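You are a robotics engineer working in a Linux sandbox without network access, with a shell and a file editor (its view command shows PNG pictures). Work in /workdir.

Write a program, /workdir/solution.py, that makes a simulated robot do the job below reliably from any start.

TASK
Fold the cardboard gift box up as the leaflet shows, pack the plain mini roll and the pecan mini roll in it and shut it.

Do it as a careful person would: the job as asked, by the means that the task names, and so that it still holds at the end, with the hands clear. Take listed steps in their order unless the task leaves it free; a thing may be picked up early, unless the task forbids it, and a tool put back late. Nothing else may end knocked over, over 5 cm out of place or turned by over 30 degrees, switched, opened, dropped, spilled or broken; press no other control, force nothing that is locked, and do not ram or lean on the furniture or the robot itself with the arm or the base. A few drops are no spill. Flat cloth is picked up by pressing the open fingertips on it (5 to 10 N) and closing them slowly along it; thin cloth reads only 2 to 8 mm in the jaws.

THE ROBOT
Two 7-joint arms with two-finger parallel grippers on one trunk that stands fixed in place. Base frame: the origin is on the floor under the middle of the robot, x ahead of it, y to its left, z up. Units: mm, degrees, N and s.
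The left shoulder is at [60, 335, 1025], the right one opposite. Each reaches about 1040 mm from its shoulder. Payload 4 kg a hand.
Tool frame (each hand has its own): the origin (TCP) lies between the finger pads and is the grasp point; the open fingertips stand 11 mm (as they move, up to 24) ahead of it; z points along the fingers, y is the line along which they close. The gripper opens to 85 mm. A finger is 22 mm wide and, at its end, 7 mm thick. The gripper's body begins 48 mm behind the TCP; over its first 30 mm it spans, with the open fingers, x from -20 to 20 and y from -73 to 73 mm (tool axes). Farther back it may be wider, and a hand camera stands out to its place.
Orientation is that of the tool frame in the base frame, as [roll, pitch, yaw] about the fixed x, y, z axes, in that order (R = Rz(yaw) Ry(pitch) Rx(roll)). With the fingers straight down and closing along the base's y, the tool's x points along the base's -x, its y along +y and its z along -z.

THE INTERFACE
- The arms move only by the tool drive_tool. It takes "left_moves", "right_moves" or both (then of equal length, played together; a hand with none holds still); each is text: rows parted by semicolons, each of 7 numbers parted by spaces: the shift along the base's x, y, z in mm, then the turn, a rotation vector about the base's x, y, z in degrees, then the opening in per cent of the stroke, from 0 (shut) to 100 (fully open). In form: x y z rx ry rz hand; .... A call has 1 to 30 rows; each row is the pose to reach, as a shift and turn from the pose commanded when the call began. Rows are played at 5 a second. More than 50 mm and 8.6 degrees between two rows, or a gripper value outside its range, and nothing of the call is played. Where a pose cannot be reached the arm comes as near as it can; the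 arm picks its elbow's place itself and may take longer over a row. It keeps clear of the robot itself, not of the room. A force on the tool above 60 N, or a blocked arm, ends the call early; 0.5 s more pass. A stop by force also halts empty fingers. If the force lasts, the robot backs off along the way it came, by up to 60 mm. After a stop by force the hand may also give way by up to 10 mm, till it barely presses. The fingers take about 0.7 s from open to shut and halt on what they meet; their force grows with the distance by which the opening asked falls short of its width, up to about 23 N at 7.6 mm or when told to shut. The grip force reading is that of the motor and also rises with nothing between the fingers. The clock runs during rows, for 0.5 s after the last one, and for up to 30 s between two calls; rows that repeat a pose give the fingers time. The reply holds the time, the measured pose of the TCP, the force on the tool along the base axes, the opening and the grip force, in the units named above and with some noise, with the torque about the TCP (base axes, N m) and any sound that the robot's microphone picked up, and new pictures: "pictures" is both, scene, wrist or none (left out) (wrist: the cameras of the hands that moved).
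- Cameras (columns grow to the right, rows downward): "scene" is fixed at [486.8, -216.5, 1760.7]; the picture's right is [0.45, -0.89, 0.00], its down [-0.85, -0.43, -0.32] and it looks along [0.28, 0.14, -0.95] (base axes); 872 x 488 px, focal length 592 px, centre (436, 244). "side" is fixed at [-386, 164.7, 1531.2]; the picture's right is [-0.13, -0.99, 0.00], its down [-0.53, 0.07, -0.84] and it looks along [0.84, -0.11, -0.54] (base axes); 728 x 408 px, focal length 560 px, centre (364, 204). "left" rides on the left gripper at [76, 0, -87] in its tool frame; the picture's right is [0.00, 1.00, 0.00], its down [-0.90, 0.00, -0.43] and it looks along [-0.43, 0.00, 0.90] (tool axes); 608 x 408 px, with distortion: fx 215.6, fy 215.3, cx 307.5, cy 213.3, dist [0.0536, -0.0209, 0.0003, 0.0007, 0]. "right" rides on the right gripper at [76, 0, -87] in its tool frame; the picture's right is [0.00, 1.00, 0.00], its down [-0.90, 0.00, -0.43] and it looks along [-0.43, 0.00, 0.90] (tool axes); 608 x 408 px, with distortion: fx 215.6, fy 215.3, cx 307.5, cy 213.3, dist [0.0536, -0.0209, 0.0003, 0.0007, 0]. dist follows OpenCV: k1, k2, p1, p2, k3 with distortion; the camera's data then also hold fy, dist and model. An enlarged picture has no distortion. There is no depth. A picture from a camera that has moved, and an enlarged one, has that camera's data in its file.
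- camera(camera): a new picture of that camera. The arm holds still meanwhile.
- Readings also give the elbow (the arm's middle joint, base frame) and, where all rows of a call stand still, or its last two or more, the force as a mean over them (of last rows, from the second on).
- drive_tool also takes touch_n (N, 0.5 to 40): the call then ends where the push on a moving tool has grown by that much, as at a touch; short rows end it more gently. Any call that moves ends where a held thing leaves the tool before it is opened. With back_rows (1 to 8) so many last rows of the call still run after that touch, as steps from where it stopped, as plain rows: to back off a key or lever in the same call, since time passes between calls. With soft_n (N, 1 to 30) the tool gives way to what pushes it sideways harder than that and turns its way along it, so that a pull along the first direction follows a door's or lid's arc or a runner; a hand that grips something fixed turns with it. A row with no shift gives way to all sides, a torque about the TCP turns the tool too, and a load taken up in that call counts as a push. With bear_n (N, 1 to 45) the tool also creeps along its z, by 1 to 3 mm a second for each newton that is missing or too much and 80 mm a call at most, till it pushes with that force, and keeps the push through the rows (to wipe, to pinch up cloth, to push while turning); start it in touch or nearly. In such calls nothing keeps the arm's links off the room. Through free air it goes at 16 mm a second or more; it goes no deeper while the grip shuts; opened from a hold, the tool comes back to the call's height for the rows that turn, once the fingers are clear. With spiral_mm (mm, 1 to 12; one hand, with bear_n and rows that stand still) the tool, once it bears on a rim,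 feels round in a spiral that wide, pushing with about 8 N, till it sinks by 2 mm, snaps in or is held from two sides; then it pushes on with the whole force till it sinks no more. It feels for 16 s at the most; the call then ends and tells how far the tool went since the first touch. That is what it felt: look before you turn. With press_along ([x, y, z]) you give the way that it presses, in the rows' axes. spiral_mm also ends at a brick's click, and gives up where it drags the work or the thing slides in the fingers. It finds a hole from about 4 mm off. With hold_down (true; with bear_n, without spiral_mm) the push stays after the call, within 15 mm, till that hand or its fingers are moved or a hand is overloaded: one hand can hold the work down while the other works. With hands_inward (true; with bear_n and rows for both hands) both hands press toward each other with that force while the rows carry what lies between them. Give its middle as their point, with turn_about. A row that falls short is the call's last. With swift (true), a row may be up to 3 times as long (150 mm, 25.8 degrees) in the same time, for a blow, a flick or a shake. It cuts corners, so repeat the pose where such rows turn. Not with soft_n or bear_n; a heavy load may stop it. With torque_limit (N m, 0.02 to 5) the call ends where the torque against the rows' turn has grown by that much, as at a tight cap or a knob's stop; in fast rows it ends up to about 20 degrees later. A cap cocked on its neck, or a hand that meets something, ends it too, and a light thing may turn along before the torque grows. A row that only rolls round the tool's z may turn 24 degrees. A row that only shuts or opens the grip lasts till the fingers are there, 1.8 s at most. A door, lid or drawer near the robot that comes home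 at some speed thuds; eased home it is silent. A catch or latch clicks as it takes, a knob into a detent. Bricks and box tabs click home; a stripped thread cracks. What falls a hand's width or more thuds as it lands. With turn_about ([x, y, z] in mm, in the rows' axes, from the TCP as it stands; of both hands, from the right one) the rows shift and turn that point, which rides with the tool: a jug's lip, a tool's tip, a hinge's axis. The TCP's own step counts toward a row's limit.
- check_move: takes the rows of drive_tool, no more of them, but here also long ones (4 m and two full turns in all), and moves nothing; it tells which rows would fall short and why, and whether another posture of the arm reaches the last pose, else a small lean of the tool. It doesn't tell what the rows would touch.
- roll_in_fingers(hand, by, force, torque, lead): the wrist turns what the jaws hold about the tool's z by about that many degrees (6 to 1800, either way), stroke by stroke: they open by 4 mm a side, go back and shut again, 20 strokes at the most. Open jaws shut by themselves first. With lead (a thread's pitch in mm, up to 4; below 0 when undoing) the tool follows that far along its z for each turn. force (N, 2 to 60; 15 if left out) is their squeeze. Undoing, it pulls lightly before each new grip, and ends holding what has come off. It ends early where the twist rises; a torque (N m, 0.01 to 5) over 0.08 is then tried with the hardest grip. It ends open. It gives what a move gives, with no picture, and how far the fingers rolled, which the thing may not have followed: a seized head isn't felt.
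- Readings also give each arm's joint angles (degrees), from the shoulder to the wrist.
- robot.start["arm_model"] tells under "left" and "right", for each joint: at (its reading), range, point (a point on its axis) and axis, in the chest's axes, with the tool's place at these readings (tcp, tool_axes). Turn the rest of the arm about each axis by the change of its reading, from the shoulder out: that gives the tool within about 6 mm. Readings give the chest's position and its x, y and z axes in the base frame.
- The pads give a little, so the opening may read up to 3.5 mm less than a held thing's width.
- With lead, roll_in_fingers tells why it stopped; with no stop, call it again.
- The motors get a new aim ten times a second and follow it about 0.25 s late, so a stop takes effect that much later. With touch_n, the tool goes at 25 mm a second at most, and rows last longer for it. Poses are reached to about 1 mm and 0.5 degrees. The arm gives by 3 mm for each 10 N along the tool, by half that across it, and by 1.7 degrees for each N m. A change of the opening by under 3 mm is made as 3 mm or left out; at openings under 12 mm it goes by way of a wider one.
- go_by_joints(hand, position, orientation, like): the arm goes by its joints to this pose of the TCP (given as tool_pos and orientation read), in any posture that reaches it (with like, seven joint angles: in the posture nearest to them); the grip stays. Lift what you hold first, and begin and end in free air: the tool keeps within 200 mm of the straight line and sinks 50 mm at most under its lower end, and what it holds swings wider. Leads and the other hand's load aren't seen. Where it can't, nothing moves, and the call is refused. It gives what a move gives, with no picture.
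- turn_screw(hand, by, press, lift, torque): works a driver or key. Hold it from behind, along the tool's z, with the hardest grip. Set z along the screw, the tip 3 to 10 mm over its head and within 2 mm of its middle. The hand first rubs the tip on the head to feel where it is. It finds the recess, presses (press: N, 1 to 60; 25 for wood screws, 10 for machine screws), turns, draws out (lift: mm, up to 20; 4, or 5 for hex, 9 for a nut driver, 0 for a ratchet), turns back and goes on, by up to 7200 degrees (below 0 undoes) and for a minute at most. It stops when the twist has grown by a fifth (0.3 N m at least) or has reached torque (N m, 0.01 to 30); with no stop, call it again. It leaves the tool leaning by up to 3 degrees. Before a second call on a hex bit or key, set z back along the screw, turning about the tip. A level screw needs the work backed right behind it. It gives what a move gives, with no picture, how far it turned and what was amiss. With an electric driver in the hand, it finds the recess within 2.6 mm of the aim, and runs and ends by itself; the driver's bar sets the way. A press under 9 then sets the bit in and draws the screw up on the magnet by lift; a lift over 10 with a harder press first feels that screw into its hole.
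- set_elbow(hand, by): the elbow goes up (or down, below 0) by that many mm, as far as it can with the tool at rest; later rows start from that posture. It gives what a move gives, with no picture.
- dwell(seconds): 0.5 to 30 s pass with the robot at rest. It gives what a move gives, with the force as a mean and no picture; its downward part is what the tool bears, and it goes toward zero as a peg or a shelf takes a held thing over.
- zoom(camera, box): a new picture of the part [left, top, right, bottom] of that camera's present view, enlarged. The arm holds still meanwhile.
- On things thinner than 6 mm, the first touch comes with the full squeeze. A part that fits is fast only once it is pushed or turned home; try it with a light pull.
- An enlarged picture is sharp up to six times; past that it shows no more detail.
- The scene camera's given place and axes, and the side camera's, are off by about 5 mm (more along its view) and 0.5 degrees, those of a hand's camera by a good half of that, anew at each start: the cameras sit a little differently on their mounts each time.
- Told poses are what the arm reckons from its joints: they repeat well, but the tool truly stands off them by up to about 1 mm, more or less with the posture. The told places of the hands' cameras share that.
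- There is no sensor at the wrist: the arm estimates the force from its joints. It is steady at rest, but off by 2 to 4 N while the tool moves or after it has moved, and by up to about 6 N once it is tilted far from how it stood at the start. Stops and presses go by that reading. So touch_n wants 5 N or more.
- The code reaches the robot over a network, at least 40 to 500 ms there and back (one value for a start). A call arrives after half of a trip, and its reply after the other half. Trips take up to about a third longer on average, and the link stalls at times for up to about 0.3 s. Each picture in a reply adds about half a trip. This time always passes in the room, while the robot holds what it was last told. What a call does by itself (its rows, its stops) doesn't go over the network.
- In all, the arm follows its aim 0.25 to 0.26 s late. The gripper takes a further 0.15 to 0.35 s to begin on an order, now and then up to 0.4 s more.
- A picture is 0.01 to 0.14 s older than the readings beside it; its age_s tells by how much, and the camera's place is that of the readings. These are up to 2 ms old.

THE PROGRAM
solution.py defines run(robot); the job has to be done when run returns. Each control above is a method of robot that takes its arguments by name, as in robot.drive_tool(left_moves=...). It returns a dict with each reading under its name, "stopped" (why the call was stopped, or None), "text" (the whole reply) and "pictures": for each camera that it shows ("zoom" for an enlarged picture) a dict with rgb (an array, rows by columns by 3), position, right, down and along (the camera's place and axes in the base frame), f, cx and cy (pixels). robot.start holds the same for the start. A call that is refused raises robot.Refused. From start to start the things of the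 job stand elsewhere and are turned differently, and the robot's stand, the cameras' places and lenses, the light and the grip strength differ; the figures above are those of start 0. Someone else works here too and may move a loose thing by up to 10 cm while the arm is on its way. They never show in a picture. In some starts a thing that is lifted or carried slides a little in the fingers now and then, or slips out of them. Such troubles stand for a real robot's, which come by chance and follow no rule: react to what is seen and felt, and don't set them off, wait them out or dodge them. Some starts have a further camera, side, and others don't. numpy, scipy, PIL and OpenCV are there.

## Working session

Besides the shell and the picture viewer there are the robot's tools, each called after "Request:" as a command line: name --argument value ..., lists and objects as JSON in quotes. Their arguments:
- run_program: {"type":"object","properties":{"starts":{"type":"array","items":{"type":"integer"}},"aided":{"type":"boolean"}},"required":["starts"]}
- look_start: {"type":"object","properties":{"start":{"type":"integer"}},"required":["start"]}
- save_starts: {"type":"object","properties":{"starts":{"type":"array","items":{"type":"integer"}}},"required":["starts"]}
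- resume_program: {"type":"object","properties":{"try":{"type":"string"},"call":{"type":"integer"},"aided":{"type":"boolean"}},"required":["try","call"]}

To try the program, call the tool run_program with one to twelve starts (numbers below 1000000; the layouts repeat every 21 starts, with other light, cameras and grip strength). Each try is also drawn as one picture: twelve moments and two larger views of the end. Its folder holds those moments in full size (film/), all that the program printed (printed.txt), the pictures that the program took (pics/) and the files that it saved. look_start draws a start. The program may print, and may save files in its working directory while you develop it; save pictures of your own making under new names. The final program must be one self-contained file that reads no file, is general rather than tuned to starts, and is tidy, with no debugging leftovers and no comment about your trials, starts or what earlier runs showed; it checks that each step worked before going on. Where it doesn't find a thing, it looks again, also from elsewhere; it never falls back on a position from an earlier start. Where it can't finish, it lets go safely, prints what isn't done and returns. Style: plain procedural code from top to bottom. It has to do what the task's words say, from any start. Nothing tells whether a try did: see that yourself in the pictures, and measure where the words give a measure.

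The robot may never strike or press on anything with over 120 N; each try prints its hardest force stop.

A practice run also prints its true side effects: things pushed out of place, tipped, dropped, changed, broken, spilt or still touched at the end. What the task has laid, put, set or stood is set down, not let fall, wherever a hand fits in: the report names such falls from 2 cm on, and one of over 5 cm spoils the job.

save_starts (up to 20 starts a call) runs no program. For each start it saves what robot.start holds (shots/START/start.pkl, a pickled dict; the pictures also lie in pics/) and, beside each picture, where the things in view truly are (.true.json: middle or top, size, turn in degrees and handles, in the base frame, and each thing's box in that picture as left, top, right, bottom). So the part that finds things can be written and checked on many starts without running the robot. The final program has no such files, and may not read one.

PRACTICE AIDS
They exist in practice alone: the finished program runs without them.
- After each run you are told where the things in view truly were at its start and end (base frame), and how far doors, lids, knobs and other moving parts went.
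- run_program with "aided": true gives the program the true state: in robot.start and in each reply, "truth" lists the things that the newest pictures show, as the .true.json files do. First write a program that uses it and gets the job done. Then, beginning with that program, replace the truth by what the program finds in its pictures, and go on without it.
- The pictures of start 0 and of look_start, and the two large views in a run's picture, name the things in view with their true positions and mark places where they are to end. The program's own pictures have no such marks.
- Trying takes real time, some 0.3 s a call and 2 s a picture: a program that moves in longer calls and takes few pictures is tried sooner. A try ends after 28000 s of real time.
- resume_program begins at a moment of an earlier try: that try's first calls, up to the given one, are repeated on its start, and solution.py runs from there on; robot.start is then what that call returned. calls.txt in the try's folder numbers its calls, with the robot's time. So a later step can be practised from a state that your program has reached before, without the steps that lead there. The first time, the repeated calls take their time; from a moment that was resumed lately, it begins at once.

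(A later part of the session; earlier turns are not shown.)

```bash
cd /workdir; cat lib/a_base.py lib/b_box.py
```

```text
import itertools
import re

import cv2
import numpy as np
from scipy.optimize import least_squares
from scipy.spatial import cKDTree
from scipy.spatial.transform import Rotation

HANDS = ("left", "right")
OTHER = {"left": "right", "right": "left"}
X, Y, Z = np.eye(3)
TABLE = 740.0

# What is known of the robot and the room while the job runs.
state = {}


class Trouble(Exception):
    """A step cannot be carried out."""


# ---------------------------------------------------------------- poses (4 x 4 matrices)

def unit(vector):
    vector = np.asarray(vector, float)
    return vector / np.linalg.norm(vector)


def shift(x=0.0, y=0.0, z=0.0):
    pose = np.eye(4)
    pose[:3, 3] = x, y, z
    return pose


def turn(axis, degrees, about=(0, 0, 0)):
    pose = np.eye(4)
    pose[:3, :3] = cv2.Rodrigues(unit(axis) * np.radians(degrees))[0]
    pose[:3, 3] = about - pose[:3, :3] @ about
    return pose


def aim(point, along, across):
    """The pose at a point whose z runs along one direction and whose y runs across."""
    along = unit(along)
    across = unit(across - along * np.dot(across, along))
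    pose = shift(*point)
    pose[:3, :3] = np.column_stack([np.cross(across, along), across, along])
    return pose


def carry(pose, points):
    """Points taken along by a pose, or by each of several."""
    origin = pose[..., :3, 3] if pose.ndim == 2 else pose[..., None, :3, 3]
    return np.asarray(points, float) @ np.swapaxes(pose[..., :3, :3], -1, -2) + origin


def flat_pose(x, y, yaw):
    """The pose, or poses, of something that lies on the table."""
    x, y, yaw = np.broadcast_arrays(x, y, np.radians(yaw))
    pose = np.tile(shift(z=TABLE), (*x.shape, 1, 1))
    pose[..., 0, 0], pose[..., 0, 1], pose[..., 0, 3] = np.cos(yaw), -np.sin(yaw), x
    pose[..., 1, 0], pose[..., 1, 1], pose[..., 1, 3] = np.sin(yaw), np.cos(yaw), y
    return pose


def yaw_of(pose):
    return np.degrees(np.arctan2(pose[..., 1, 0], pose[..., 0, 0]))


def wrapped(degrees):
    return (degrees + 180) % 360 - 180


def turn_between(first, second):
    """The rotation vector, in degrees, that takes one pose to another."""
    return np.degrees(Rotation.from_matrix(second[:3, :3] @ first[:3, :3].T).as_rotvec())


def between(first, second, step=45.0, swing=8.0):
    """Poses on the straight way from one pose to another, without the first."""
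    way, spin = second[:3, 3] - first[:3, 3], turn_between(first, second)
    count = int(max(1, np.ceil(np.linalg.norm(way) / step), np.ceil(np.linalg.norm(spin) / swing)))
    parts = np.arange(1, count + 1)[:, None] / count
    poses = np.tile(first, (count, 1, 1))
    poses[:, :3, 3] += parts * way
    poses[:, :3, :3] = Rotation.from_rotvec(parts * np.radians(spin)).as_matrix() @ first[:3, :3]
    return list(poses)


# ---------------------------------------------------------------- the arms

UPPER_ARM, FOREARM, WRIST_TO_TCP = 420.8, 314.4, 309.5
SHOULDER = {"left": np.array([60.0, 335, 1025]), "right": np.array([60.0, -335, 1025])}
REACH = 724.0
STROKE = 85.0
PAD = 22.0
HALF_TURN = turn(Z, 180)
IMPOSSIBLE = 10.0

# Balls (x, y, z, radius in the tool frame) that cover a hand; the first six ride with the fingers.
HAND_BALLS = np.array([
    [0, 4, 8, 13], [0, -4, 8, 13], [0, 9, -20, 17], [0, -9, -20, 17], [0, 40, -56, 24], [0, -40, -56, 24],
    [0, 0, -62, 28], [0, 0, -98, 44], [0, 0, -138, 46], [0, 0, -180, 48], [0, 0, -225, 48],
    [0, 0, -270, 50], [0, 0, -310, 56], [79, 0, -97, 30], [45, 0, -118, 24], [63, 24, -152, 38],
    [63, -24, -152, 38], [-50, 0, -102, 24]], float)
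BALL_TRAVEL = np.array([.5, -.5, .5, -.5, .17, -.17] + [0] * 12)
RADII = np.concatenate([HAND_BALLS[:, 3], [70] * 4, [85], [75] * 5])


def tip(opening):
    """How far the fingertips stand ahead of the TCP."""
    return float(np.interp(opening, [0, 20, 40, 60, 70, 85], [24.3, 23.9, 22.0, 18.3, 15.8, 11.0]))


def posture(hand, poses):
    """With the elbow up: wrist, elbow, the wrist's distance, and the elbow's and wrist's angles."""
    wrist = poses[..., :3, 3] - WRIST_TO_TCP * poses[..., :3, 2]
    way = wrist - SHOULDER[hand]
    distance = np.linalg.norm(way, axis=-1, keepdims=True)
    way = way / distance
    span = np.clip(distance, 150, UPPER_ARM + FOREARM - 1)
    ahead = (UPPER_ARM ** 2 - FOREARM ** 2 + span ** 2) / (2 * span)
    side = np.cross(Z, way)
    side /= np.linalg.norm(side, axis=-1, keepdims=True)
    upper = ahead * way + np.sqrt(UPPER_ARM ** 2 - ahead ** 2) * np.cross(way, side)
    lower = (span * way - upper) / FOREARM
    local = np.stack([np.cross(side, lower), side, lower], -2) @ poses[..., :3, :3]
    angles = np.degrees([np.arccos(np.clip((upper * lower).sum(-1) / UPPER_ARM, -1, 1)),
                         np.arctan2(local[..., 1, 2], local[..., 0, 2]),
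                         np.arccos(np.clip(local[..., 2, 2], -1, 1)),
                         np.arctan2(-local[..., 2, 1], local[..., 2, 0])])
    return wrist, SHOULDER[hand] + upper, distance[..., 0], angles


def balls(hand, poses, opening=0.0, elbow=None):
    """For each pose, the centres of the balls that cover the whole arm."""
    wrist, raised = posture(hand, poses)[:2]
    wrist, elbow = wrist[..., None, :], (raised if elbow is None else elbow)[..., None, :]
    parts = np.arange(1, 6)[:, None] / 5
    return np.concatenate([carry(poses, HAND_BALLS[:, :3] + np.multiply.outer(opening, np.outer(BALL_TRAVEL, Y))),
                           wrist + parts * (elbow - wrist), elbow + parts * (SHOULDER[hand] - elbow)], -2)


def arm_gap(first, second):
    """The least room between each of the first balls' runs (last axes: pose, ball) and all the second."""
    radii = np.resize(RADII[:second.shape[-2]], second.size // 3)
    second = second.reshape(-1, 3)
    squares = (first ** 2).sum(-1)[..., None] + (second ** 2).sum(1) - 2 * first @ second.T
    return ((np.sqrt(np.maximum(squares, 0)) - radii).min(-1) - RADII[:first.shape[-2]]).min((-1, -2))


def block_gap(centres, block, radii=RADII):
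    """The least room between each run of balls and a block, given as its pose and its two corners."""
    pose, low, high = block
    local = (centres - pose[:3, 3]) @ pose[:3, :3]
    outside = np.maximum(np.maximum(low - local, local - high), 0)
    return (np.linalg.norm(outside, axis=-1) - radii).min((-1, -2))


def shortfall(spare):
    """The cost of a margin: nothing from 1 up, 10 and more once it is used up."""
    return np.where(spare >= 0, 3 * np.maximum(1 - spare, 0) ** 2, IMPOSSIBLE - spare)


def joint_strain(hand, runs, reach=REACH):
    """How near to its limits an arm comes in each run of poses."""
    distance, (elbow, twist, bend, roll) = posture(hand, runs)[2:]
    twist, roll = (abs(np.unwrap(angle, period=360)).max(-1) for angle in (twist, roll))
    return sum(map(shortfall, [(reach - distance.max(-1)) / 25, (140 - elbow.max(-1)) / 15, (150 - twist) / 30,
                               (116 - bend.max(-1)) / 12, (bend.min(-1) - 12) / 15, (174 - roll) / 20]))


def strain(hand, runs, opening=0.0, blocks=None, reach=REACH):
    """How badly an arm manages each run of poses in the room: below 1 with ease, from 10 on not at all."""
    runs = np.asarray(runs)
    centres = balls(hand, runs, opening)
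    gap = np.min([block_gap(centres, block) for block in blocks or state["blocks"].values()], 0)
    height = (centres[..., 4:, 2] - RADII[4:]).min((-1, -2)) - TABLE
    return joint_strain(hand, runs, reach) + shortfall((gap - 10) / 30) + shortfall(height / 8)


# ---------------------------------------------------------------- driving

def call(control, **arguments):
    reply = getattr(state["robot"], control)(**arguments)
    state["reply"].update(reply)
    state["clicks"] += sum(line.count("click") for line in reply["text"].splitlines() if line.startswith("heard"))
    return reply


def measured(hand):
    pose = shift(*state["reply"][hand + "_tool_pos"])
    pose[:3, :3] = Rotation.from_euler("xyz", state["reply"][hand + "_orientation"], degrees=True).as_matrix()
    return pose


def force(hand):
    return np.array(state["reply"][hand + "_contact_force"])


def width(hand):
    return state["reply"][hand + "_grip_width"]


def drive(paths, openings=None, step=45.0, swing=8.0, may_stop=False, **options):
    """Take one hand or both through poses, with one opening (mm) a hand or one for each pose."""
    rows = {}
    for hand, poses in paths.items():
        wanted = np.broadcast_to((openings or {}).get(hand, state["opening"][hand]), len(poses))
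        last, rows[hand] = state["aim"][hand], []
        for pose, opening in zip(poses, wanted):
            rows[hand] += [(part, opening) for part in between(last, pose, step, swing)]
            last = pose
    count, first = max(map(len, rows.values())), 0
    while first < count:
        moves = {}
        for hand in rows:
            start = state["aim"][hand]
            part = [rows[hand][min(i, len(rows[hand]) - 1)] for i in range(first, min(count, first + 30))]
            moves[hand + "_moves"] = ";".join(
                " ".join("%.2f" % n for n in (*(pose - start)[:3, 3], *turn_between(start, pose), opening / STROKE * 100))
                for pose, opening in part)
            state["aim"][hand], state["opening"][hand] = part[-1]
        reply = call("drive_tool", pictures="none", **moves, **options)
        short = "out of reach" in reply["text"]
        if reply["stopped"] or short or "bear_n" in options:
            for hand in rows:
                state["aim"][hand] = measured(hand)
        if reply["stopped"]:
            press_again(rows)
        brushed = re.match(r"stopped in row (\d+).*left the tool", reply["stopped"] or "")
        first += int(brushed[1]) if brushed else 30
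        if brushed and not may_stop:
            continue
        if short or reply["stopped"] and not may_stop:
            raise Trouble("a move ended early: %s" % (reply["stopped"] or "out of reach"))
        if reply["stopped"]:
            break
    return reply


def press_again(moved):
    """A stop takes the load off both hands: put it back on one that was standing still."""
    for hand in set(HANDS) - set(moved):
        wanted, state["aim"][hand] = state["aim"][hand], measured(hand)
        if np.linalg.norm((wanted - state["aim"][hand])[:3, 3]) > 3 and hand == state.get("holder"):
            move(hand, wanted, step=5)


def move(hand, *poses, opening=None, **options):
    return drive({hand: poses}, None if opening is None else {hand: opening}, **options)


def grip(hand, opening):
    """Open or shut the fingers where the hand stands."""
    return move(hand, *[state["aim"][hand]] * 3, opening=opening)


def nudge(hand, way, **options):
    return move(hand, shift(*way) @ state["aim"][hand], **options)


def swing_over(hand, first, second):
    """Poses from one to another, rolled the way round that the wrist allows."""
    axis = np.cross(first[:3, 2], second[:3, 2]) + 1e-9 * X
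    tilt = np.degrees(np.arccos(np.clip(first[:3, 2] @ second[:3, 2], -1, 1)))
    roll = yaw_of(np.linalg.inv(turn(axis, tilt) @ first) @ second)
    _, twist, bend, spin = posture(hand, np.array([first, second]))[3]
    change = spin[1] - spin[0] + (twist[1] - twist[0]) * np.cos(np.radians(bend.mean()))
    roll += 360 * np.round((change - roll) / 360)
    way = second[:3, 3] - first[:3, 3]
    count = int(max(1, np.ceil(np.linalg.norm(way) / 42), np.ceil(np.hypot(tilt, roll) / 7.8)))
    poses = [turn(axis, tilt * k / count) @ first @ turn(Z, roll * k / count) for k in range(1, count + 1)]
    for k, pose in enumerate(poses, 1):
        pose[:3, 3] = first[:3, 3] + way * k / count
    return poses


def route(hand, goal, opening):
    """The best way through free air to a pose, and its cost."""
    start = state["aim"][hand]
    other = balls(OTHER[hand], state["aim"][OTHER[hand]], state["opening"][OTHER[hand]])
    blocks = obstacles()
    ends = balls(hand, np.array([start, goal]), opening)
    room = min(40.0, arm_gap(ends, other) - 5)
    floor = strain(hand, [[start], [goal]], opening, blocks).max()
    toward_shoulder = unit((SHOULDER[hand] - (start + goal)[:3, 3] / 2) * [1, 1, 0])
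    sideways = np.cross(Z, toward_shoulder)
    best = (np.inf, None)
    for rise, back, aside in itertools.product((0, 70, 160, 260), (0, 100, 200), (0, 120, -120)):
        detour = rise * Z + back * toward_shoulder + aside * sideways
        if np.linalg.norm(detour) / 200 > best[0]:
            continue
        stops = [start, shift(*detour) @ start, shift(*detour) @ goal, goal] if detour.any() else [start, goal]
        poses = [pose for leg in zip(stops, stops[1:]) for pose in swing_over(hand, *leg)]
        cost = np.linalg.norm(detour) / 200 + max(0, strain(hand, poses, opening, blocks) - floor)
        cost += shortfall((arm_gap(balls(hand, np.array(poses), opening), other) - room) / 40)
        if hand in state["loads"]:
            load = carry(np.array(poses), state["loads"][hand])
            cost += shortfall((min(block_gap(load, block, 21) for block in blocks) - 4) / 12)
        best = min(best, (cost, poses), key=lambda entry: entry[0])
    return best


def travel(hand, goal, opening=None):
    """Go through free air to a pose, and keep the elbow up."""
    opening = state["opening"][hand] if opening is None else opening
    for _ in range(3):
        raise_elbow(hand)
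        state["aim"][hand] = measured(hand)
        if abs(state["aim"][hand] - goal).max() < 1 and np.linalg.norm(turn_between(state["aim"][hand], goal)) < 1:
            return grip(hand, opening)
        cost, poses = route(hand, goal, max(opening, state["opening"][hand]))
        if cost >= 3 and OTHER[hand] not in state["busy"]:
            state["busy"].add(hand)
            park(OTHER[hand])
            state["busy"].discard(hand)
            cost, poses = route(hand, goal, max(opening, state["opening"][hand]))
        if cost >= IMPOSSIBLE:
            break
        try:
            for first in range(0, len(poses), 10):
                move(hand, *poses[first:first + 10], opening=opening)
                raise_elbow(hand)
        except Trouble:
            continue
        state["aim"][hand] = measured(hand)
        return
    raise Trouble("no free way for the %s hand" % hand)


def raise_elbow(hand):
    lack = posture(hand, measured(hand))[1][2] - state["reply"][hand + "_elbow"][2]
    if lack > 8:
        call("set_elbow", hand=hand, by=float(lack))


def park(hand):
    """Take a hand out of the way, in front of its shoulder."""
    rest = aim(SHOULDER[hand] * [1, 1.17, 1] + (270, 0, 35), -Z, -Y)
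    if np.linalg.norm((state["aim"][hand] - rest)[:3, 3]) > 5:
        travel(hand, rest)


# ---------------------------------------------------------------- the carton
# The box frame lies on the table under the middle of the base: x runs along the back wall, y towards the lid.

CARD = 3.0


def mirrored(half):
    return half + [(-x, y) for x, y in reversed(half)]


# Each panel: the panel it hangs on, a point of its crease, the way it extends, and its outline in the flat blank.
PANELS = {
    "base": (None, None, None, mirrored([(84, -61.6), (84, 61.7)])),
    "front wall": ("base", (0, -61.6), -Y, mirrored([(85.5, -61.6), (85.5, -110.6)])),
    "wall top": ("front wall", (0, -110.6), -Y, mirrored([(82, -110.6), (82, -117.2)])),
    "inner wall": ("wall top", (0, -117.2), -Y, mirrored([(82, -117.2), (78.5, -163.5)])),
    "back wall": ("base", (0, 61.7), Y, mirrored([(84.5, 61.7), (84.5, 110.6)])),
    "lid": ("back wall", (0, 110.6), Y, mirrored([(80, 110.6), (80, 223.8)])),
    "flap": ("lid", (0, 223.8), Y, mirrored([(75, 223.8), (63.5, 266)])),
}
SIDES = {"left": -1, "right": 1}
for _name, _s in SIDES.items():
    PANELS[_name + " side"] = ("base", (84 * _s, 0), X * _s, [
        (x * _s, y) for x, y in [(84, -58.2), (133.3, -58.2), (133.3, 58.2), (84, 58.2)]])
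    PANELS[_name + " front ear"] = (_name + " side", (109 * _s, -58.2), -Y, [
        (x * _s, y) for x, y in [(87, -58.2), (87, -117.3), (121, -117.3), (131.5, -97), (131.5, -58.2)]])
    PANELS[_name + " back ear"] = (_name + " side", (109 * _s, 58.2), Y, [
        (x * _s, y) for x, y in [(87, 58.2), (87, 116), (121, 116), (131.5, 96), (131.5, 58.2)]])
    PANELS[_name + " wing"] = ("lid", (79.5 * _s, 170), X * _s, [
        (x * _s, y) for x, y in [(80, 119), (87, 120), (95, 126), (103, 137), (112, 150), (120.5, 163),
                                 (120.5, 202.5), (80, 218.5)]])
LID = ["back wall", "lid", "flap", "left wing", "right wing"]
TRAY = [name for name in PANELS if name not in LID]
MAST = {"mast": (np.eye(4), np.array([-100, -110, 0]), np.array([110, 110, 2000]))}


def panel_pose(name, folds):
    """What takes a panel's points from the flat blank to their place in the box frame."""
    parent, crease, way, _ = PANELS[name]
    if parent is None:
        return np.eye(4)
    return panel_pose(parent, folds) @ turn(np.cross(way, Z), folds.get(name, 0), np.array([*crease, CARD / 2]))


def outline(name, folds, height=CARD / 2):
    return carry(panel_pose(name, folds), [(x, y, height) for x, y in PANELS[name][3]])


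def carton_blocks():
    """Two blocks that hold the carton as it is folded now: one round the tray and one round the lid."""
    parts = [np.concatenate([outline(name, state["folds"]) for name in names]) for names in (TRAY, LID)]
    return [(state["box"], corners.min(0) - [0, 0, 50], corners.max(0)) for corners in parts]


def carton_top():
    return max(high[2] for _, _, high in carton_blocks())


def obstacles():
    return [*state["blocks"].values(), *(carton_blocks() if "box" in state else ())]
```

```bash
cd /workdir; cat lib/c_room.py lib/d_sight.py
```

```text
# ---------------------------------------------------------------- pictures

def project(view, points):
    """Pixels and depths of points in a view."""
    local = (points - view["position"]) @ view["axes"].T
    depth = np.maximum(local[..., 2:], 1)
    return view["f"] * local[..., :2] / depth + view["centre"], depth[..., 0]


def hull(view, points):
    """The convex outline of points in a view."""
    return cv2.convexHull(np.clip(project(view, points)[0], -4000, 4000).astype(np.float32))[:, 0]


def sample(image, pixels):
    """An image's values at pixels given in rows and columns; 0 outside it."""
    return cv2.remap(image, np.clip(pixels, -9, 9999).astype(np.float32), None, cv2.INTER_LINEAR)


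def painted(shape, *polygons):
    mask = np.zeros(shape[:2], np.uint8)
    for polygon in polygons:
        cv2.fillPoly(mask, [np.rint(np.asarray(polygon) * 16).astype(np.int32)], 1, shift=4)
    return mask


def covered(weights, *polygons):
    """The sum of an image's values inside polygons."""
    mask = painted(weights.shape, *polygons)
    return cv2.mean(weights, mask)[0] * cv2.countNonZero(mask)


def corrected(view, error):
    """A view with its camera shifted (mm) and turned (degrees) along its own axes."""
    return {**view, "position": view["position"] + error[:3] @ view["axes"],
            "axes": cv2.Rodrigues(np.radians(error[3:]))[0] @ view["axes"]}


def hidden_by(hand, view):
    """The part of a view that an arm may hide."""
    mask = np.zeros(view["rgb"].shape[:2], np.uint8)
    centres = balls(hand, measured(hand), width(hand), np.array(state["reply"][hand + "_elbow"]))
    for pixel, depth, radius in zip(*project(view, centres[:7 if hand == view["camera"] else None]), RADII * 1.25 + 2):
        stretch = np.hypot(1, np.linalg.norm(pixel - view["centre"]) / view["f"])
        if depth > radius and stretch < 3:
            cv2.circle(mask, tuple(pixel.astype(int).tolist()), int(view["f"] * radius / depth * stretch), 1, -1)
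    if hand == view["camera"]:
        light = view["rgb"].max(2)
        mask &= cv2.dilate((light < 0.55 * np.percentile(light, 70)).astype(np.uint8), np.ones((11, 11)))
    if hand in state["loads"]:
        mask |= painted(mask.shape, hull(view, carry(measured(hand) @ state["loads"][hand], ROLL_SKIN * 1.3)))
    return mask


def as_view(picture, camera):
    """A picture without distortion, with its colours taken against the table's and the robot masked out."""
    rgb, f, centre = picture["rgb"], picture["f"], np.array([picture["cx"], picture["cy"]])
    clear = np.ones(rgb.shape[:2], np.float32)
    if "dist" in picture:
        lens = np.array([[f, 0, centre[0]], [0, picture["fy"], centre[1]], [0, 0, 1]])
        plain = np.array([[f, 0, centre[0]], [0, f, centre[1]], [0, 0, 1]])
        rgb, clear = (cv2.undistort(image, lens, np.array(picture["dist"]), None, plain) for image in (rgb, clear))
    view = {"camera": camera, "f": f, "centre": centre, "position": np.array(picture["position"]),
            "axes": np.array([picture["right"], picture["down"], picture["along"]]),
            "rgb": cv2.GaussianBlur(rgb.astype(np.float32), (0, 0), 0.8)}
    view = corrected(view, state["lenses"].get(camera, np.zeros(6)))
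    view["clear"] = clear * (1 - hidden_by("left", view)) * (1 - hidden_by("right", view))
    red, green, blue = view["rgb"].transpose(2, 0, 1) + 5
    tones = np.dstack([(blue - red) / (blue + red), np.log(red / green), np.log(blue / green)])
    table = tones[(tones[..., 0] > 0.02) & (blue > 45) & (view["clear"] > 0.99)]
    if len(table) > 4000 or camera not in state["whites"]:
        state["whites"][camera] = np.median(table, 0) if len(table) > 500 else np.float32([0.12, -0.14, 0.1])
    tones -= state["whites"][camera]
    return {**view, "blue": tones[..., 0].copy(), "tint": tones[..., 1:]}


def look(camera):
    return as_view(call("camera", camera=camera)["pictures"][camera], camera)


def refine(score, start, steps, rounds=4):
    """Climb to the best score by ever finer steps."""
    best, moves = (score(start), np.array(start, float)), np.array(list(itertools.product((0, -1, 1), repeat=len(start))))
    for scale in 0.5 ** np.arange(rounds):
        for _ in range(20):
            step = max(((score(place), place) for place in best[1] + moves[1:] * steps * scale), key=lambda s: s[0])
            if step[0] <= best[0]:
                break
            best = step
    return best


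# ---------------------------------------------------------------- the room
# Maps of the table's plane have a row for each x and a column for each y.

CELL = 5.0
MAP_CORNER = np.array([0.0, -1200.0])
MAP = np.dstack([*np.mgrid[0:1600:CELL, -1200:1000:CELL], np.full((320, 440), TABLE)])
LEAFLET = np.array([(x, y, z) for y in (-210, 210) for x, z in ((-97, 0), (0, 265), (97, 0))], float)
ROLL = np.array([125.0, 42.0, 38.0])
ROLL_SKIN = ROLL / 2 * [(end, np.cos(angle), np.sin(angle)) for end in (-1, 1) for angle in np.arange(20) * np.pi / 10]


def cells(points):
    """Columns and rows of points on a map."""
    return ((points[..., :2] - MAP_CORNER) / CELL)[..., ::-1]


def look_up(name, points):
    """The values of one of the room's maps under points."""
    columns, rows = np.moveaxis(np.rint(cells(points)).astype(int), -1, 0)
    return state[name][np.clip(rows, 0, MAP.shape[0] - 1), np.clip(columns, 0, MAP.shape[1] - 1)]


def distance_to(mask):
    return CELL * cv2.distanceTransform((mask == 0).astype(np.uint8), cv2.DIST_L2, 5)


def opened(mask, size):
    return cv2.morphologyEx(mask.astype(np.uint8), cv2.MORPH_OPEN, np.ones((size, size), np.uint8)) > 0


def from_above(view):
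    """Where a view shows the table's plane, and how blue it is there."""
    pixels = project(view, MAP)[0]
    steep = view["position"][2] - TABLE > 0.42 * np.linalg.norm(MAP - view["position"], axis=2)
    return (sample(view["clear"], pixels) > 0.99) & steep, sample(view["blue"], pixels)


def onto_table(view, rays):
    """Where rays from a camera meet the table's plane."""
    drop = np.maximum(-rays[..., 2:], 0.05 * np.linalg.norm(rays, axis=-1, keepdims=True))
    return view["position"] + rays * (view["position"][2] - TABLE) / drop


def shadow(view, corners):
    """The part of the map that something with these corners hides from a view."""
    return cv2.convexHull(cells(onto_table(view, corners - view["position"])).astype(np.float32))[:, 0]


def find_blank(bare, card):
    """The flat blank's pose, and how well its shape fits there (1 at best)."""
    best, size = (-np.inf, None), 121
    for yaw in range(0, 360, 4):
        shape = painted((size, size), *[carry(turn(Z, yaw), outline(name, {}))[:, 1::-1] / CELL + size // 2
                                        for name in PANELS]).astype(np.float32)
        rim = cv2.dilate(shape, np.ones((7, 7))) - shape
        score = (cv2.filter2D(card - 3 * bare, -1, shape, borderType=cv2.BORDER_CONSTANT)
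                 + cv2.filter2D(bare - card, -1, 2 * rim, borderType=cv2.BORDER_CONSTANT)) / (shape + 2 * rim).sum()
        cell = np.unravel_index(score.argmax(), score.shape)
        best = max(best, (score[cell], flat_pose(*MAP[cell][:2], yaw)), key=lambda fit: fit[0])
    return best


def find_leaflet(views, bares, pales):
    """The place (x, y, yaw) of the standing leaflet whose outline best covers the pale part of the table in each view."""
    weights = [pale - 2.0 * bare for bare, pale in zip(bares, pales)]

    def score(place):
        return sum(covered(weight, shadow(view, carry(flat_pose(*place), LEAFLET))) for view, weight in zip(views, weights))

    if "leaflet" in state:
        value, place = refine(score, state["leaflet"], (16, 16, 4), 2)
        return place if value > score(state["leaflet"]) + 150 else state["leaflet"]
    always = opened(sum(pales) * (sum(bares) == 0), 9)
    if not always.any():
        return None
    middle = MAP[np.unravel_index(distance_to(~always).argmax(), always.shape)][:2]
    starts = [(*(middle + (x, y)), yaw) for x in (-100, 0, 100) for y in (-100, 0, 100) for yaw in range(0, 180, 15)]
    return max((refine(score, start, (32, 32, 8)) for start in sorted(starts, key=score)[-3:]), key=lambda fit: fit[0])[1]


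def map_things(views):
    """Note what stands on the table besides the carton, as far as some views show it."""
    seens, bares, pales = [], [], []
    for view in views:
        seen, blue = from_above(view)
        carton = painted(MAP.shape, *[shadow(view, carry(state["box"], outline(name, state["folds"]))) for name in PANELS])
        bares.append(opened(seen & (blue > -0.06), 3) & (state["inside"] > 0))
        seens.append(seen & (distance_to(carton) >= 18) | bares[-1])
        pales.append(1.0 * (seens[-1] & (abs(blue + 0.22) < 0.12) & (state["inside"] > 15)))
    place = find_leaflet(views, bares, pales)
    if place is None:
        return False
    state["leaflet"], leaflet = place, flat_pose(*place)
    for half, top in ((97, 66), (73, 132), (49, 198), (25, 265)):
        state["blocks"]["leaflet", top] = (leaflet, np.array([-half, -210, 0]), np.array([half, 210, top]))
    under = painted(MAP.shape, *[cells(carry(state["box"], outline(name, state["folds"]))) for name in PANELS
                                 if outline(name, state["folds"])[:, 2].max() < 10])
    state["taken"] = np.where(np.any(seens, 0), ~np.any(bares, 0), state["taken"] & (distance_to(under) >= 18))
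    state["free"] = distance_to(opened(state["taken"] & (state["inside"] > 15), 4) | (MAP[..., 0] < 120)
                                | painted(MAP.shape, cells(carry(leaflet, LEAFLET[[0, 2, 5, 3]]))))
    return True


def map_room(views):
    """Find the table, the walls, the blank and the leaflet."""
    seens, blues = zip(*map(from_above, views))
    bare = np.any([opened(seen & (blue > -0.06), 3) for seen, blue in zip(seens, blues)], 0)
    _, labels, stats, _ = cv2.connectedComponentsWithStats(cv2.dilate(bare.astype(np.uint8), np.ones((5, 5))))
    bare &= stats[labels, cv2.CC_STAT_AREA] > 800
    card = np.any([seen & (abs(blue + 0.28) < 0.075) for seen, blue in zip(seens, blues)], 0) & ~bare
    fit, box = find_blank(bare.astype(np.float32), card.astype(np.float32))
    if fit < 0.5:
        return False
    rim = cv2.convexHull(MAP[bare][:, :2].astype(np.float32))[:, 0]
    table = painted(MAP.shape, cells(rim)) > 0
    state.update(box=box, inside=distance_to(~table) - distance_to(table), taken=table, blocks=dict(MAST))
    state.pop("leaflet", None)
    corners = np.c_[cv2.boxPoints(cv2.minAreaRect(rim)), [TABLE] * 4]
    for k, (first, second) in enumerate(zip(corners, np.roll(corners, 1, 0))):
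        outward = unit(first + second - 2 * corners.mean(0))
        if all(outward @ (first - shoulder) > 120 for shoulder in SHOULDER.values()):
            state["blocks"]["wall", k] = (aim(first, outward, Z), np.array([-3000, -3000, 0]), np.full(3, 3000))
    return map_things(views)


# ---------------------------------------------------------------- looking closely

# The line of sight, in the tool frame, about which a hand's camera sees most past the fingers.
SIGHT = aim((76, 0, -87), (-0.22, 0, 1), Y)


def look_at(point, distance, hands=HANDS, unlike=(), wide=None):
    """View a point with a hand's camera, held otherwise than for some earlier views and with its width one way."""
    options = []
    for hand, lean, spin in itertools.product(hands, (0, 15, 30, 45), range(0, 360, 30)):
        pose = (shift(*point) @ turn(np.cross(Z, SHOULDER[hand] - point), lean) @ turn(Z, spin)
                @ aim((0, 0, distance), -Z, Y) @ np.linalg.inv(SIGHT))
        cost = strain(hand, [pose], STROKE, obstacles()) + lean / 25
        cost += np.linalg.norm((pose - state["aim"][hand])[:3, 3]) / 600
        cost += 0 if wide is None else 1.5 * (1 - abs(pose[:3, 1] @ wide))
        cost += sum(4 * max(0, 0.3 + view["axes"][0] @ pose[:3, 1]) for view in unlike)
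        options.append((cost, hand, pose))
    for _, hand, pose in sorted(options, key=lambda option: option[0])[:4]:
        try:
            travel(hand, pose, STROKE)
            return look(hand)
        except Trouble:
            continue
    raise Trouble("no camera gets a view of the work")


def hulls(view, box, folds):
    """The outline of each panel in a view."""
    return [hull(view, carry(box @ panel_pose(name, folds), [(x, y, z) for x, y in PANELS[name][3] for z in (0, CARD)]))
            for name in PANELS]


def evidence(view):
    """For each pixel: up to 1 where it shows card in front of open table, and down to -1 where it shows the table."""
    if "evidence" not in view:
        rows, columns = np.indices(view["clear"].shape)
        spots = onto_table(view, np.dstack([*((np.dstack([columns, rows]) - view["centre"]) / view["f"]).transpose(2, 0, 1),
                                            np.ones(rows.shape)]) @ view["axes"])
        ground = (look_up("inside", spots) > 8) & (look_up("free", spots) > 12)
        ground &= painted(ground.shape, hull(view, carry(flat_pose(*state["leaflet"]), LEAFLET * 1.1))) == 0
        card = np.clip((-0.13 - view["blue"]) / 0.06, -1, 1) * (view["clear"] > 0.99)
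        view["evidence"] = np.where(card < 0, card, card * (view["blue"] > -0.45) * np.where(ground, 1, 0.1)).astype(np.float32)
    return view["evidence"]


def overlap(views, box, folds):
    """How much card less how much table, in square centimetres, the carton's silhouette covers in some views."""
    return sum(covered(evidence(view), *hulls(view, box, folds)) * (project(view, box[:3, 3])[1] / view["f"] / 10) ** 2
               for view in views)


def seek_carton(views):
    """The pose, some way round the last one, in which the carton's silhouette best covers the card in some views."""
    def score(place):
        return overlap(views, flat_pose(*place), state["folds"])

    last = np.array([*state["box"][:2, 3], yaw_of(state["box"])])
    starts = sorted(last + np.mgrid[-120:121:40, -120:121:40, -40:41:20].reshape(3, -1).T, key=score)[-2:]
    return flat_pose(*max((refine(score, start, (16, 16, 6)) for start in starts), key=lambda fit: fit[0])[1])


def scan_folds(views, groups):
    """The folds that best explain some views, trying each group of panels at all angles."""
    folds = dict(state["folds"])
    for group in groups:
        expected = overlap(views, state["box"], folds)
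        options = [{**folds, **dict(zip(group, angles))}
                   for angles in itertools.product(range(0, 101, 10), repeat=len(group))]
        scores = np.array([overlap(views, state["box"], option) for option in options])
        changes = np.array([sum(abs(option[name] - folds.get(name, 0)) for name in group) for option in options])
        best = np.argmax(scores - changes / 40)
        if scores[best] - changes[best] / 40 > expected + 1.5:
            folds = options[best]
    return folds


def beyond(polygon, pixels):
    """How far pixels lie outside a convex outline."""
    sides = np.roll(polygon, -1, 0) - polygon
    normals = sides[:, ::-1] * (1, -1) / (np.linalg.norm(sides, axis=1, keepdims=True) + 1e-9)
    return (pixels @ normals.T - (polygon * normals).sum(1)).max(1)


def edge_points(name):
    """Points along a panel's edges on both its faces, and the way each edge runs."""
    corners, points, runs = np.array(PANELS[name][3], float), [], []
    for first, second in zip(corners, np.roll(corners, 1, 0)):
        count = max(1, int(np.linalg.norm(second - first) / 5))
        for part, z in itertools.product((np.arange(count) + 0.5) / count, (0, CARD)):
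            points.append((*(first + part * (second - first)), z))
            runs.append((*unit(second - first), 0))
    return np.array(points), np.array(runs)


EDGES = {name: edge_points(name) for name in PANELS}
EDGE_OWNERS = np.concatenate([[k] * len(EDGES[name][0]) for k, name in enumerate(PANELS)])


def edges_at(box, folds, onward=0):
    return np.concatenate([carry(box @ panel_pose(name, folds), points + onward * runs)
                           for name, (points, runs) in EDGES.items()])


def silhouette(view, box, folds):
    """The edge points on the carton's silhouette in a view: their numbers, pixels and outward normals."""
    (pixels, depths), ahead = project(view, edges_at(box, folds)), project(view, edges_at(box, folds, 1))[0]
    outlines = hulls(view, box, folds)
    normals = (ahead - pixels)[:, ::-1] * (1, -1) / (np.linalg.norm(ahead - pixels, axis=1, keepdims=True) + 1e-9)
    middles = np.array([polygon.mean(0) for polygon in outlines])[EDGE_OWNERS]
    normals *= np.sign(((pixels - middles) * normals).sum(1, keepdims=True))
    clearance = np.min([beyond(polygon, pixels + gap * normals) - gap for polygon in outlines for gap in (1, 4)], 0)
    chosen = np.flatnonzero((clearance > -0.4) & (depths > 40) & (sample(view["clear"], pixels[None])[0] > 0.99))
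    if chosen.size < 10:
        raise Trouble("the carton is out of sight")
    return chosen, pixels[chosen], normals[chosen]


def match_edges(view, box, folds, reach):
    """The silhouette's points near which card meets table: their numbers, that pixel, and their normals."""
    chosen, pixels, normals = silhouette(view, box, folds)
    offsets = np.arange(-reach - 3, reach + 3.1, 0.5)
    lines = pixels[:, None] + offsets[:, None] * normals[:, None]
    blue, clear = sample(view["blue"], lines), sample(view["clear"], lines) > 0.99
    level = np.clip(np.percentile(blue, 20), -0.45, -0.2) / 2
    table, card = (np.cumsum(clear & side, 1) for side in (blue > level, blue <= level))
    steps = (table[:, 12:] - table[:, 6:-6] == 6) & (card[:, 6:-6] - card[:, :-12] == 6)
    nearest = np.where(steps, abs(offsets[6:-6]), np.inf).argmin(1)
    found, good = pixels + (offsets[6:-6][nearest, None] + 0.25) * normals, steps.any(1)
    return chosen[good], found[good], normals[good]


def agreement(view, box, folds):
    """The share of the silhouette that a view bears out, of the part about which it tells anything."""
    _, pixels, normals = silhouette(view, box, folds)
    gap = max(3.5, 3 * view["f"] / project(view, box[:3, 3])[1])
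    inner, outer = sample(evidence(view), np.array([pixels - gap * normals, pixels + gap * normals]))
    right, wrong = (outer < -0.5) & (inner > 0), (inner < -0.5) | (outer > 0.5)
    return right.sum() / (right.sum() + wrong.sum() + 3)


def fit_carton(views, box, folds, doubts, slack=20, cameras=()):
    """Fit the carton's silhouette to views: its pose, the folds that are in doubt by so many degrees, and the
    errors of some cameras."""
    start = np.r_[box[:2, 3], yaw_of(box), [folds.get(name, 0) for name in doubts], [0] * 6 * len(cameras)]
    spread = np.r_[slack, slack, slack / 3, list(doubts.values()), [3, 3, 4, 0.35, 0.35, 0.35] * len(cameras)]

    def unpack(values):
        errors = dict(zip(cameras, values[3 + len(doubts):].reshape(-1, 6)))
        return (flat_pose(*values[:3]), {**folds, **dict(zip(doubts, values[3:]))},
                [corrected(view, errors[view["camera"]]) for view in views] if cameras else views, errors)

    def misses(values, matches):
        box, folds, views, _ = unpack(values)
        points = edges_at(box, folds)
        return np.concatenate([((project(view, points[chosen])[0] - found) * normals).sum(1)
                               for view, (chosen, found, normals) in zip(views, matches)])

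    values = start
    for reach in (14, 10, 7, 5, 4, 3):
        now = unpack(values)
        matches = [match_edges(view, *now[:2], reach) for view in now[2]]
        for _ in range(2):
            errors = misses(values, matches)
            slopes = np.column_stack([(misses(values + step, matches) - errors) * 100 for step in np.eye(len(start)) / 100])
            weighted = slopes.T / (1 + (4 * errors / reach) ** 2) / 9
            values = values - np.linalg.solve(weighted @ slopes + np.diag(spread ** -2.0),
                                              weighted @ errors + (values - start) / spread ** 2)
    return unpack(values)


def doubts(degrees):
    """How far each fold may be off; those of a locked tray, and those not yet made, hardly at all."""
    return {name: degrees if 8 < state["folds"].get(name, 0) and not (state["locked"] and name in TRAY) else 1
            for name in PANELS if name != "base"}


def recognise(scene, close):
    """Work out from two views how the carton stands and is folded. Tells whether they bear that out."""
    groups = [("back wall", "lid"), ("flap",), ("left wing",), ("right wing",)]
    if not state["locked"]:
        groups += [(name,) for name in TRAY if "side" in name or "ear" in name] + [("front wall", "inner wall")]
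    for again in (False, True):
        if again:
            state["box"] = seek_carton([scene, close])
        state["box"] = fit_carton([close], state["box"], state["folds"], doubts(4))[0]
        state["folds"] = scan_folds([scene, close], groups)
        state["box"], state["folds"] = fit_carton([close], state["box"], state["folds"], doubts(8))[:2]
        if agreement(close, state["box"], state["folds"]) > 0.85:
            return True
    return False
```

```bash
cd /workdir; cat lib/e_plan.py
```

```text
# ---------------------------------------------------------------- who does what, and where
# A stroke is a list of (pose in the box frame, opening); a way of doing a step is a list of strokes.

def rim_points(folds, spacing):
    """Points along the edges of all the panels."""
    points = []
    for name in PANELS:
        corners = outline(name, folds)
        points += [np.linspace(a, b, 1 + int(np.linalg.norm(b - a) / spacing), endpoint=False)
                   for a, b in zip(corners, np.roll(corners, 1, 0))]
    return np.concatenate(points)


def above(pose, height):
    """The same pose with its fingertips at least at a height over the table."""
    return shift(z=max(0, height - carry(pose, (0, 0, tip(0)))[2])) @ pose


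def hover(pose):
    return above(pose, carton_top() + 35)


def holds(points, folds=None, leans=(30, 45)):
    """Poses (box frame) in which a shut fingertip presses on one of the points and clears the card."""
    card = cKDTree(rim_points({**state["folds"], **(folds or {})}, 6))
    found = []
    for point, azimuth, lean, roll in itertools.product(points, range(0, 360, 30), leans, (0, 180)):
        pose = (shift(*point) @ turn(Z, azimuth) @ turn(Y, lean) @ aim((-PAD / 2, 0, tip(0)), -Z, Y)
                @ turn(Z, roll))
        if (card.query(carry(pose, HAND_BALLS[2:, :3]))[0] - HAND_BALLS[2:, 3]).min() > 2:
            found.append([pose])
    return found


def both_rolls(ways):
    """Each way as it is, and with the hand rolled half round."""
    return [[[(pose @ roll, opening) for pose, opening in stroke] for stroke in way]
            for way in ways for roll in (np.eye(4), HALF_TURN)]


def sketch(way):
    """A few poses, with their openings, that stand for a whole way."""
    steps = [(hover(way[0][0][0]), way[0][0][1])]
    for stroke in way:
        steps += [stroke[k] for k in np.unique(np.linspace(0, len(stroke) - 1, 2 + len(stroke) // 6).astype(int))]
    return [np.array(part) for part in zip(*steps, (hover(steps[-1][0]), steps[-1][1]))]


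def footing(boxes, ground, folds):
    """What it costs for the carton to stand at each pose: off other things, with the ground points on the table."""
    free = look_up("free", carry(boxes, rim_points(folds, 30))).min(-1)
    inside = look_up("inside", carry(boxes, [(x, y, 0) for x, y in ground + PANELS["base"][3]])).min(-1)
    return shortfall((free - 2) / 25) + shortfall((inside + 5) / 20)


def placings():
    """The carton's pose and others that it could be given, with a first guess of what getting there costs."""
    (x, y), yaw = state["box"][:2, 3], yaw_of(state["box"])
    if handles():
        grid = np.mgrid[250:875:25, -550:575:25, 0:360:15]
    else:
        grid = np.mgrid[x - 210:x + 211:15, y - 210:y + 211:15, yaw:yaw + 0.5]
    places = np.vstack([(x, y, yaw), grid.reshape(3, -1).T])
    costs = (2 if handles() else 4) + np.hypot(places[:, 0] - x, places[:, 1] - y) / 300 + abs(wrapped(places[:, 2] - yaw)) / 150
    costs[0] = 0
    return flat_pose(*places.T), costs


def crowding(hand, runs, poses, openings, count=None):
    """What it costs for the other arm to be at each of its runs of poses while a hand is at its own."""
    gaps = arm_gap(balls(OTHER[hand], runs)[..., :count, :], balls(hand, poses, openings)[..., :count, :])
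    return shortfall((gaps - 8) / 50)


def best_help(hand, box, runs, beside, first):
    """The cost and the run of poses with which the other hand best helps a hand that is at some poses."""
    costs = strain(OTHER[hand], box @ runs)
    good = costs < IMPOSSIBLE
    if good.any():
        costs[good] += crowding(hand, box @ runs[good, first:], box @ beside[0], beside[1])
    return costs.min(), runs[costs.argmin(), 1:]


def choose(ways, presses, then, ground, hands):
    """The cheapest plan: where the carton stands and how it gets there, who works, which way, and who helps how."""
    boxes, costs = placings()
    costs += footing(boxes, ground, state["folds"])
    boxes, costs = boxes[costs < IMPOSSIBLE], costs[costs < IMPOSSIBLE]
    sketches, helps, options = [sketch(way) for way in ways], [[] for _ in ways], []
    for k, way in enumerate(ways):
        floor = 0
        for runs, beside, first in [(presses, sketches[k], 1)] * bool(presses) + [
                (runs, way[stroke][-1], 0) for runs, stroke in then]:
            runs = np.array([[hover(run[0]), *run] for run in runs])
            tight = crowding("left", runs[:, first:], *beside, len(HAND_BALLS))
            helps[k].append((runs[tight < IMPOSSIBLE], beside, first))
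            floor += tight.min()
        for hand in hands:
            bounds = costs + floor + joint_strain(hand, boxes[:, None] @ sketches[k][0])
            options += [(bounds[n], n, hand, k) for n in np.flatnonzero(bounds < IMPOSSIBLE)]
    best, slides = {"cost": IMPOSSIBLE + 4}, {}
    for bound, n, hand, k in sorted(options)[:8000]:
        if bound >= best["cost"] - 0.5:
            break
        parts, chosen = [costs[n], strain(hand, boxes[n] @ sketches[k][0], sketches[k][1])], []
        for task in helps[k]:
            if max(parts) < IMPOSSIBLE and sum(parts) < best["cost"]:
                cost, run = best_help(hand, boxes[n], *task)
                parts.append(cost)
                chosen.append(run)
        if max(parts) < IMPOSSIBLE and sum(parts) < best["cost"]:
            if n not in slides:
                slides[n] = (0, None) if np.allclose(boxes[n], state["box"]) else best_slide(boxes[n])
            if slides[n][0] < IMPOSSIBLE and sum(parts) + slides[n][0] < best["cost"]:
                best = {"cost": sum(parts) + slides[n][0], "slide": slides[n][1], "hand": hand, "way": ways[k],
                        "runs": chosen, "box": boxes[n], "parts": parts}
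    if "hand" not in best:
        raise Trouble("there is no place where the hands can do this")
    return best


# ---------------------------------------------------------------- moving the carton

def pinch_at(point, across):
    """Fingers down, with their tips at a point and closing along a direction."""
    return aim(point, -Z, across) @ shift(z=-tip(0))


def handles():
    """Poses (box frame) in which a hand can hold a side wall."""
    return [turn(X, lean, np.array([0, 0, 26.0])) @ pinch_at((84 * s, 0, 26), X) @ turn(Z, roll)
            for side, s in SIDES.items() if state["folds"].get(side + " side", 0) > 75
            for lean in (0, 25, -25) for roll in (0, 180)]


def best_slide(goal):
    """The cost and the (hand, grasp, poses of the carton) of the best way to slide the carton to a pose."""
    start = np.array([*state["box"][:2, 3], yaw_of(state["box"])])
    spin = wrapped(yaw_of(goal) - start[2])
    grasps = np.array(handles() or [turn(Z, roll) @ aim((0, 20, CARD + tip(STROKE)), -Z, Y) for roll in range(0, 360, 60)])
    rim = rim_points(state["folds"], 20)
    least = min(10, look_up("free", carry(state["box"], rim)).min() - 1)
    spots = sorted(start[:2] + np.mgrid[-240:241:60, -240:241:60].reshape(2, -1).T,
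                   key=lambda spot: np.linalg.norm(spot - start[:2]) + np.linalg.norm(spot - goal[:2, 3]))
    best = (IMPOSSIBLE, None)
    for spot, angle in itertools.product([None, *spots], (spin, spin - 360 * np.sign(spin))):
        end = np.array([*goal[:2, 3], start[2] + angle])
        stops = [start, end] if spot is None else [start, np.r_[spot, start[2]], np.r_[spot, end[2]], end]
        places = np.concatenate([np.linspace(a, b, 2 + int(np.linalg.norm((b - a) / (25, 25, 6))))[1:]
                                 for a, b in zip(stops, stops[1:])])
        boxes = flat_pose(*np.vstack([start, places]).T)
        cost = len(places) / 100
        if cost > best[0] - 0.5 or look_up("inside", carry(boxes, [(0, 30, 0)])).min() < 25 \
                or look_up("free", carry(boxes, rim)).min() < least:
            continue
        for hand in HANDS:
            costs = cost + strain(hand, boxes[np.linspace(0, len(places), 8).astype(int)] @ grasps[:, None], 30)
            if costs.min() < best[0]:
                best = (costs.min(), (hand, grasps[costs.argmin()], boxes))
    return best


def slide(hand, grasp, boxes):
    """Slide the carton over the table, by a wall or, while it has none, under two fingertips."""
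    walled = bool(handles())
    park(OTHER[hand])
    arrive(hand, grasp, 40 if walled else STROKE)
    work(hand, shift(z=6) @ grasp, grasp)
    if walled:
        pinch(hand, "the wall")
    move(hand, *boxes @ shift(z=1.5 if walled else -5) @ grasp, step=30 if walled else 12)
    state["box"] = boxes[-1]
    if walled:
        work(hand, grasp)
        grip(hand, 36)
    let_go()
    inspect()


# ---------------------------------------------------------------- working on the carton

def work(hand, *poses, **options):
    """Move a hand through poses given in the box frame."""
    return move(hand, *[state["box"] @ pose for pose in poses], **options)


def play(hand, *strokes):
    for stroke in strokes:
        work(hand, *[pose for pose, _ in stroke], opening=[opening for _, opening in stroke])
        say('stroke', hand)


def pinch(hand, what):
    """Shut the fingers, and make sure that there is card between them."""
    grip(hand, 0)
    if width(hand) < 1.2:
        raise Trouble("the fingers missed " + what)


def arrive(hand, pose, opening):
    """Bring a hand over a pose in the box frame, and look again at where the carton is."""
    travel(hand, state["box"] @ hover(pose), opening)
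    state["busy"].add(hand)
    if not glance(hand):
        raise Trouble("the carton is not where it was")
    work(hand, hover(pose))


def press_on(hand, pose, newtons):
    """Hold the carton down with a fingertip."""
    arrive(hand, pose, 0)
    work(hand, shift(z=6) @ pose)
    unloaded, spot = force(hand)[2], measured(hand)[:2, 3]
    work(hand, shift(z=-newtons / 4) @ pose, step=5)
    for _ in range(4):
        lack = newtons - (force(hand)[2] - unloaded)
        if lack < 4:
            break
        nudge(hand, (*np.clip(spot - measured(hand)[:2, 3], -3, 3), -min(lack / 2, 6)), step=3)
    state["holder"] = hand


def arrange(ways, presses=(), then=(), ground=(), hands=HANDS):
    """Plan a step, and put the carton where it can be done."""
    for _ in range(5):
        plan = choose(ways, presses, then, list(ground), hands)
        print('PLAN %.1f' % plan['cost'], np.array(plan['parts']), plan['hand'], plan['box'][:2, 3].round(), round(float(yaw_of(plan['box']))), 'slide' * (plan['slide'] is not None))
        if plan["slide"] is None:
            return plan
        slide(*plan["slide"])
    raise Trouble("the carton does not go where it is needed")


def prepare(ways, presses=(), newtons=0, ground=(), then=()):
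    """Arrange a step, set the holding hand down and bring the working one up.

    Each of then is a choice of runs for the other hand, and the stroke after which it makes one of them.
    """
    plan = arrange(both_rolls(ways), presses, then, ground)
    hand, way = plan["hand"], plan["way"]
    park(hand if presses else OTHER[hand])
    if presses:
        press_on(OTHER[hand], plan["runs"][0][0], newtons)
    arrive(hand, *way[0][0])
    return hand, way, *plan["runs"][1:]


def withdraw(hand):
    """Raise a hand until its fingertips are over the carton's top, and park it."""
    lack = TABLE + carton_top() + 25 - carry(state["aim"][hand], (0, 0, tip(0)))[2]
    if lack > 0 and hand in state["busy"]:
        nudge(hand, lack * Z)
    state["busy"].discard(hand)
    park(hand)


def let_go():
    """Take both hands off the carton, the holding one last."""
    for hand in sorted(HANDS, key=lambda hand: (hand not in state["busy"], hand == state.get("holder"))):
        withdraw(hand)
```

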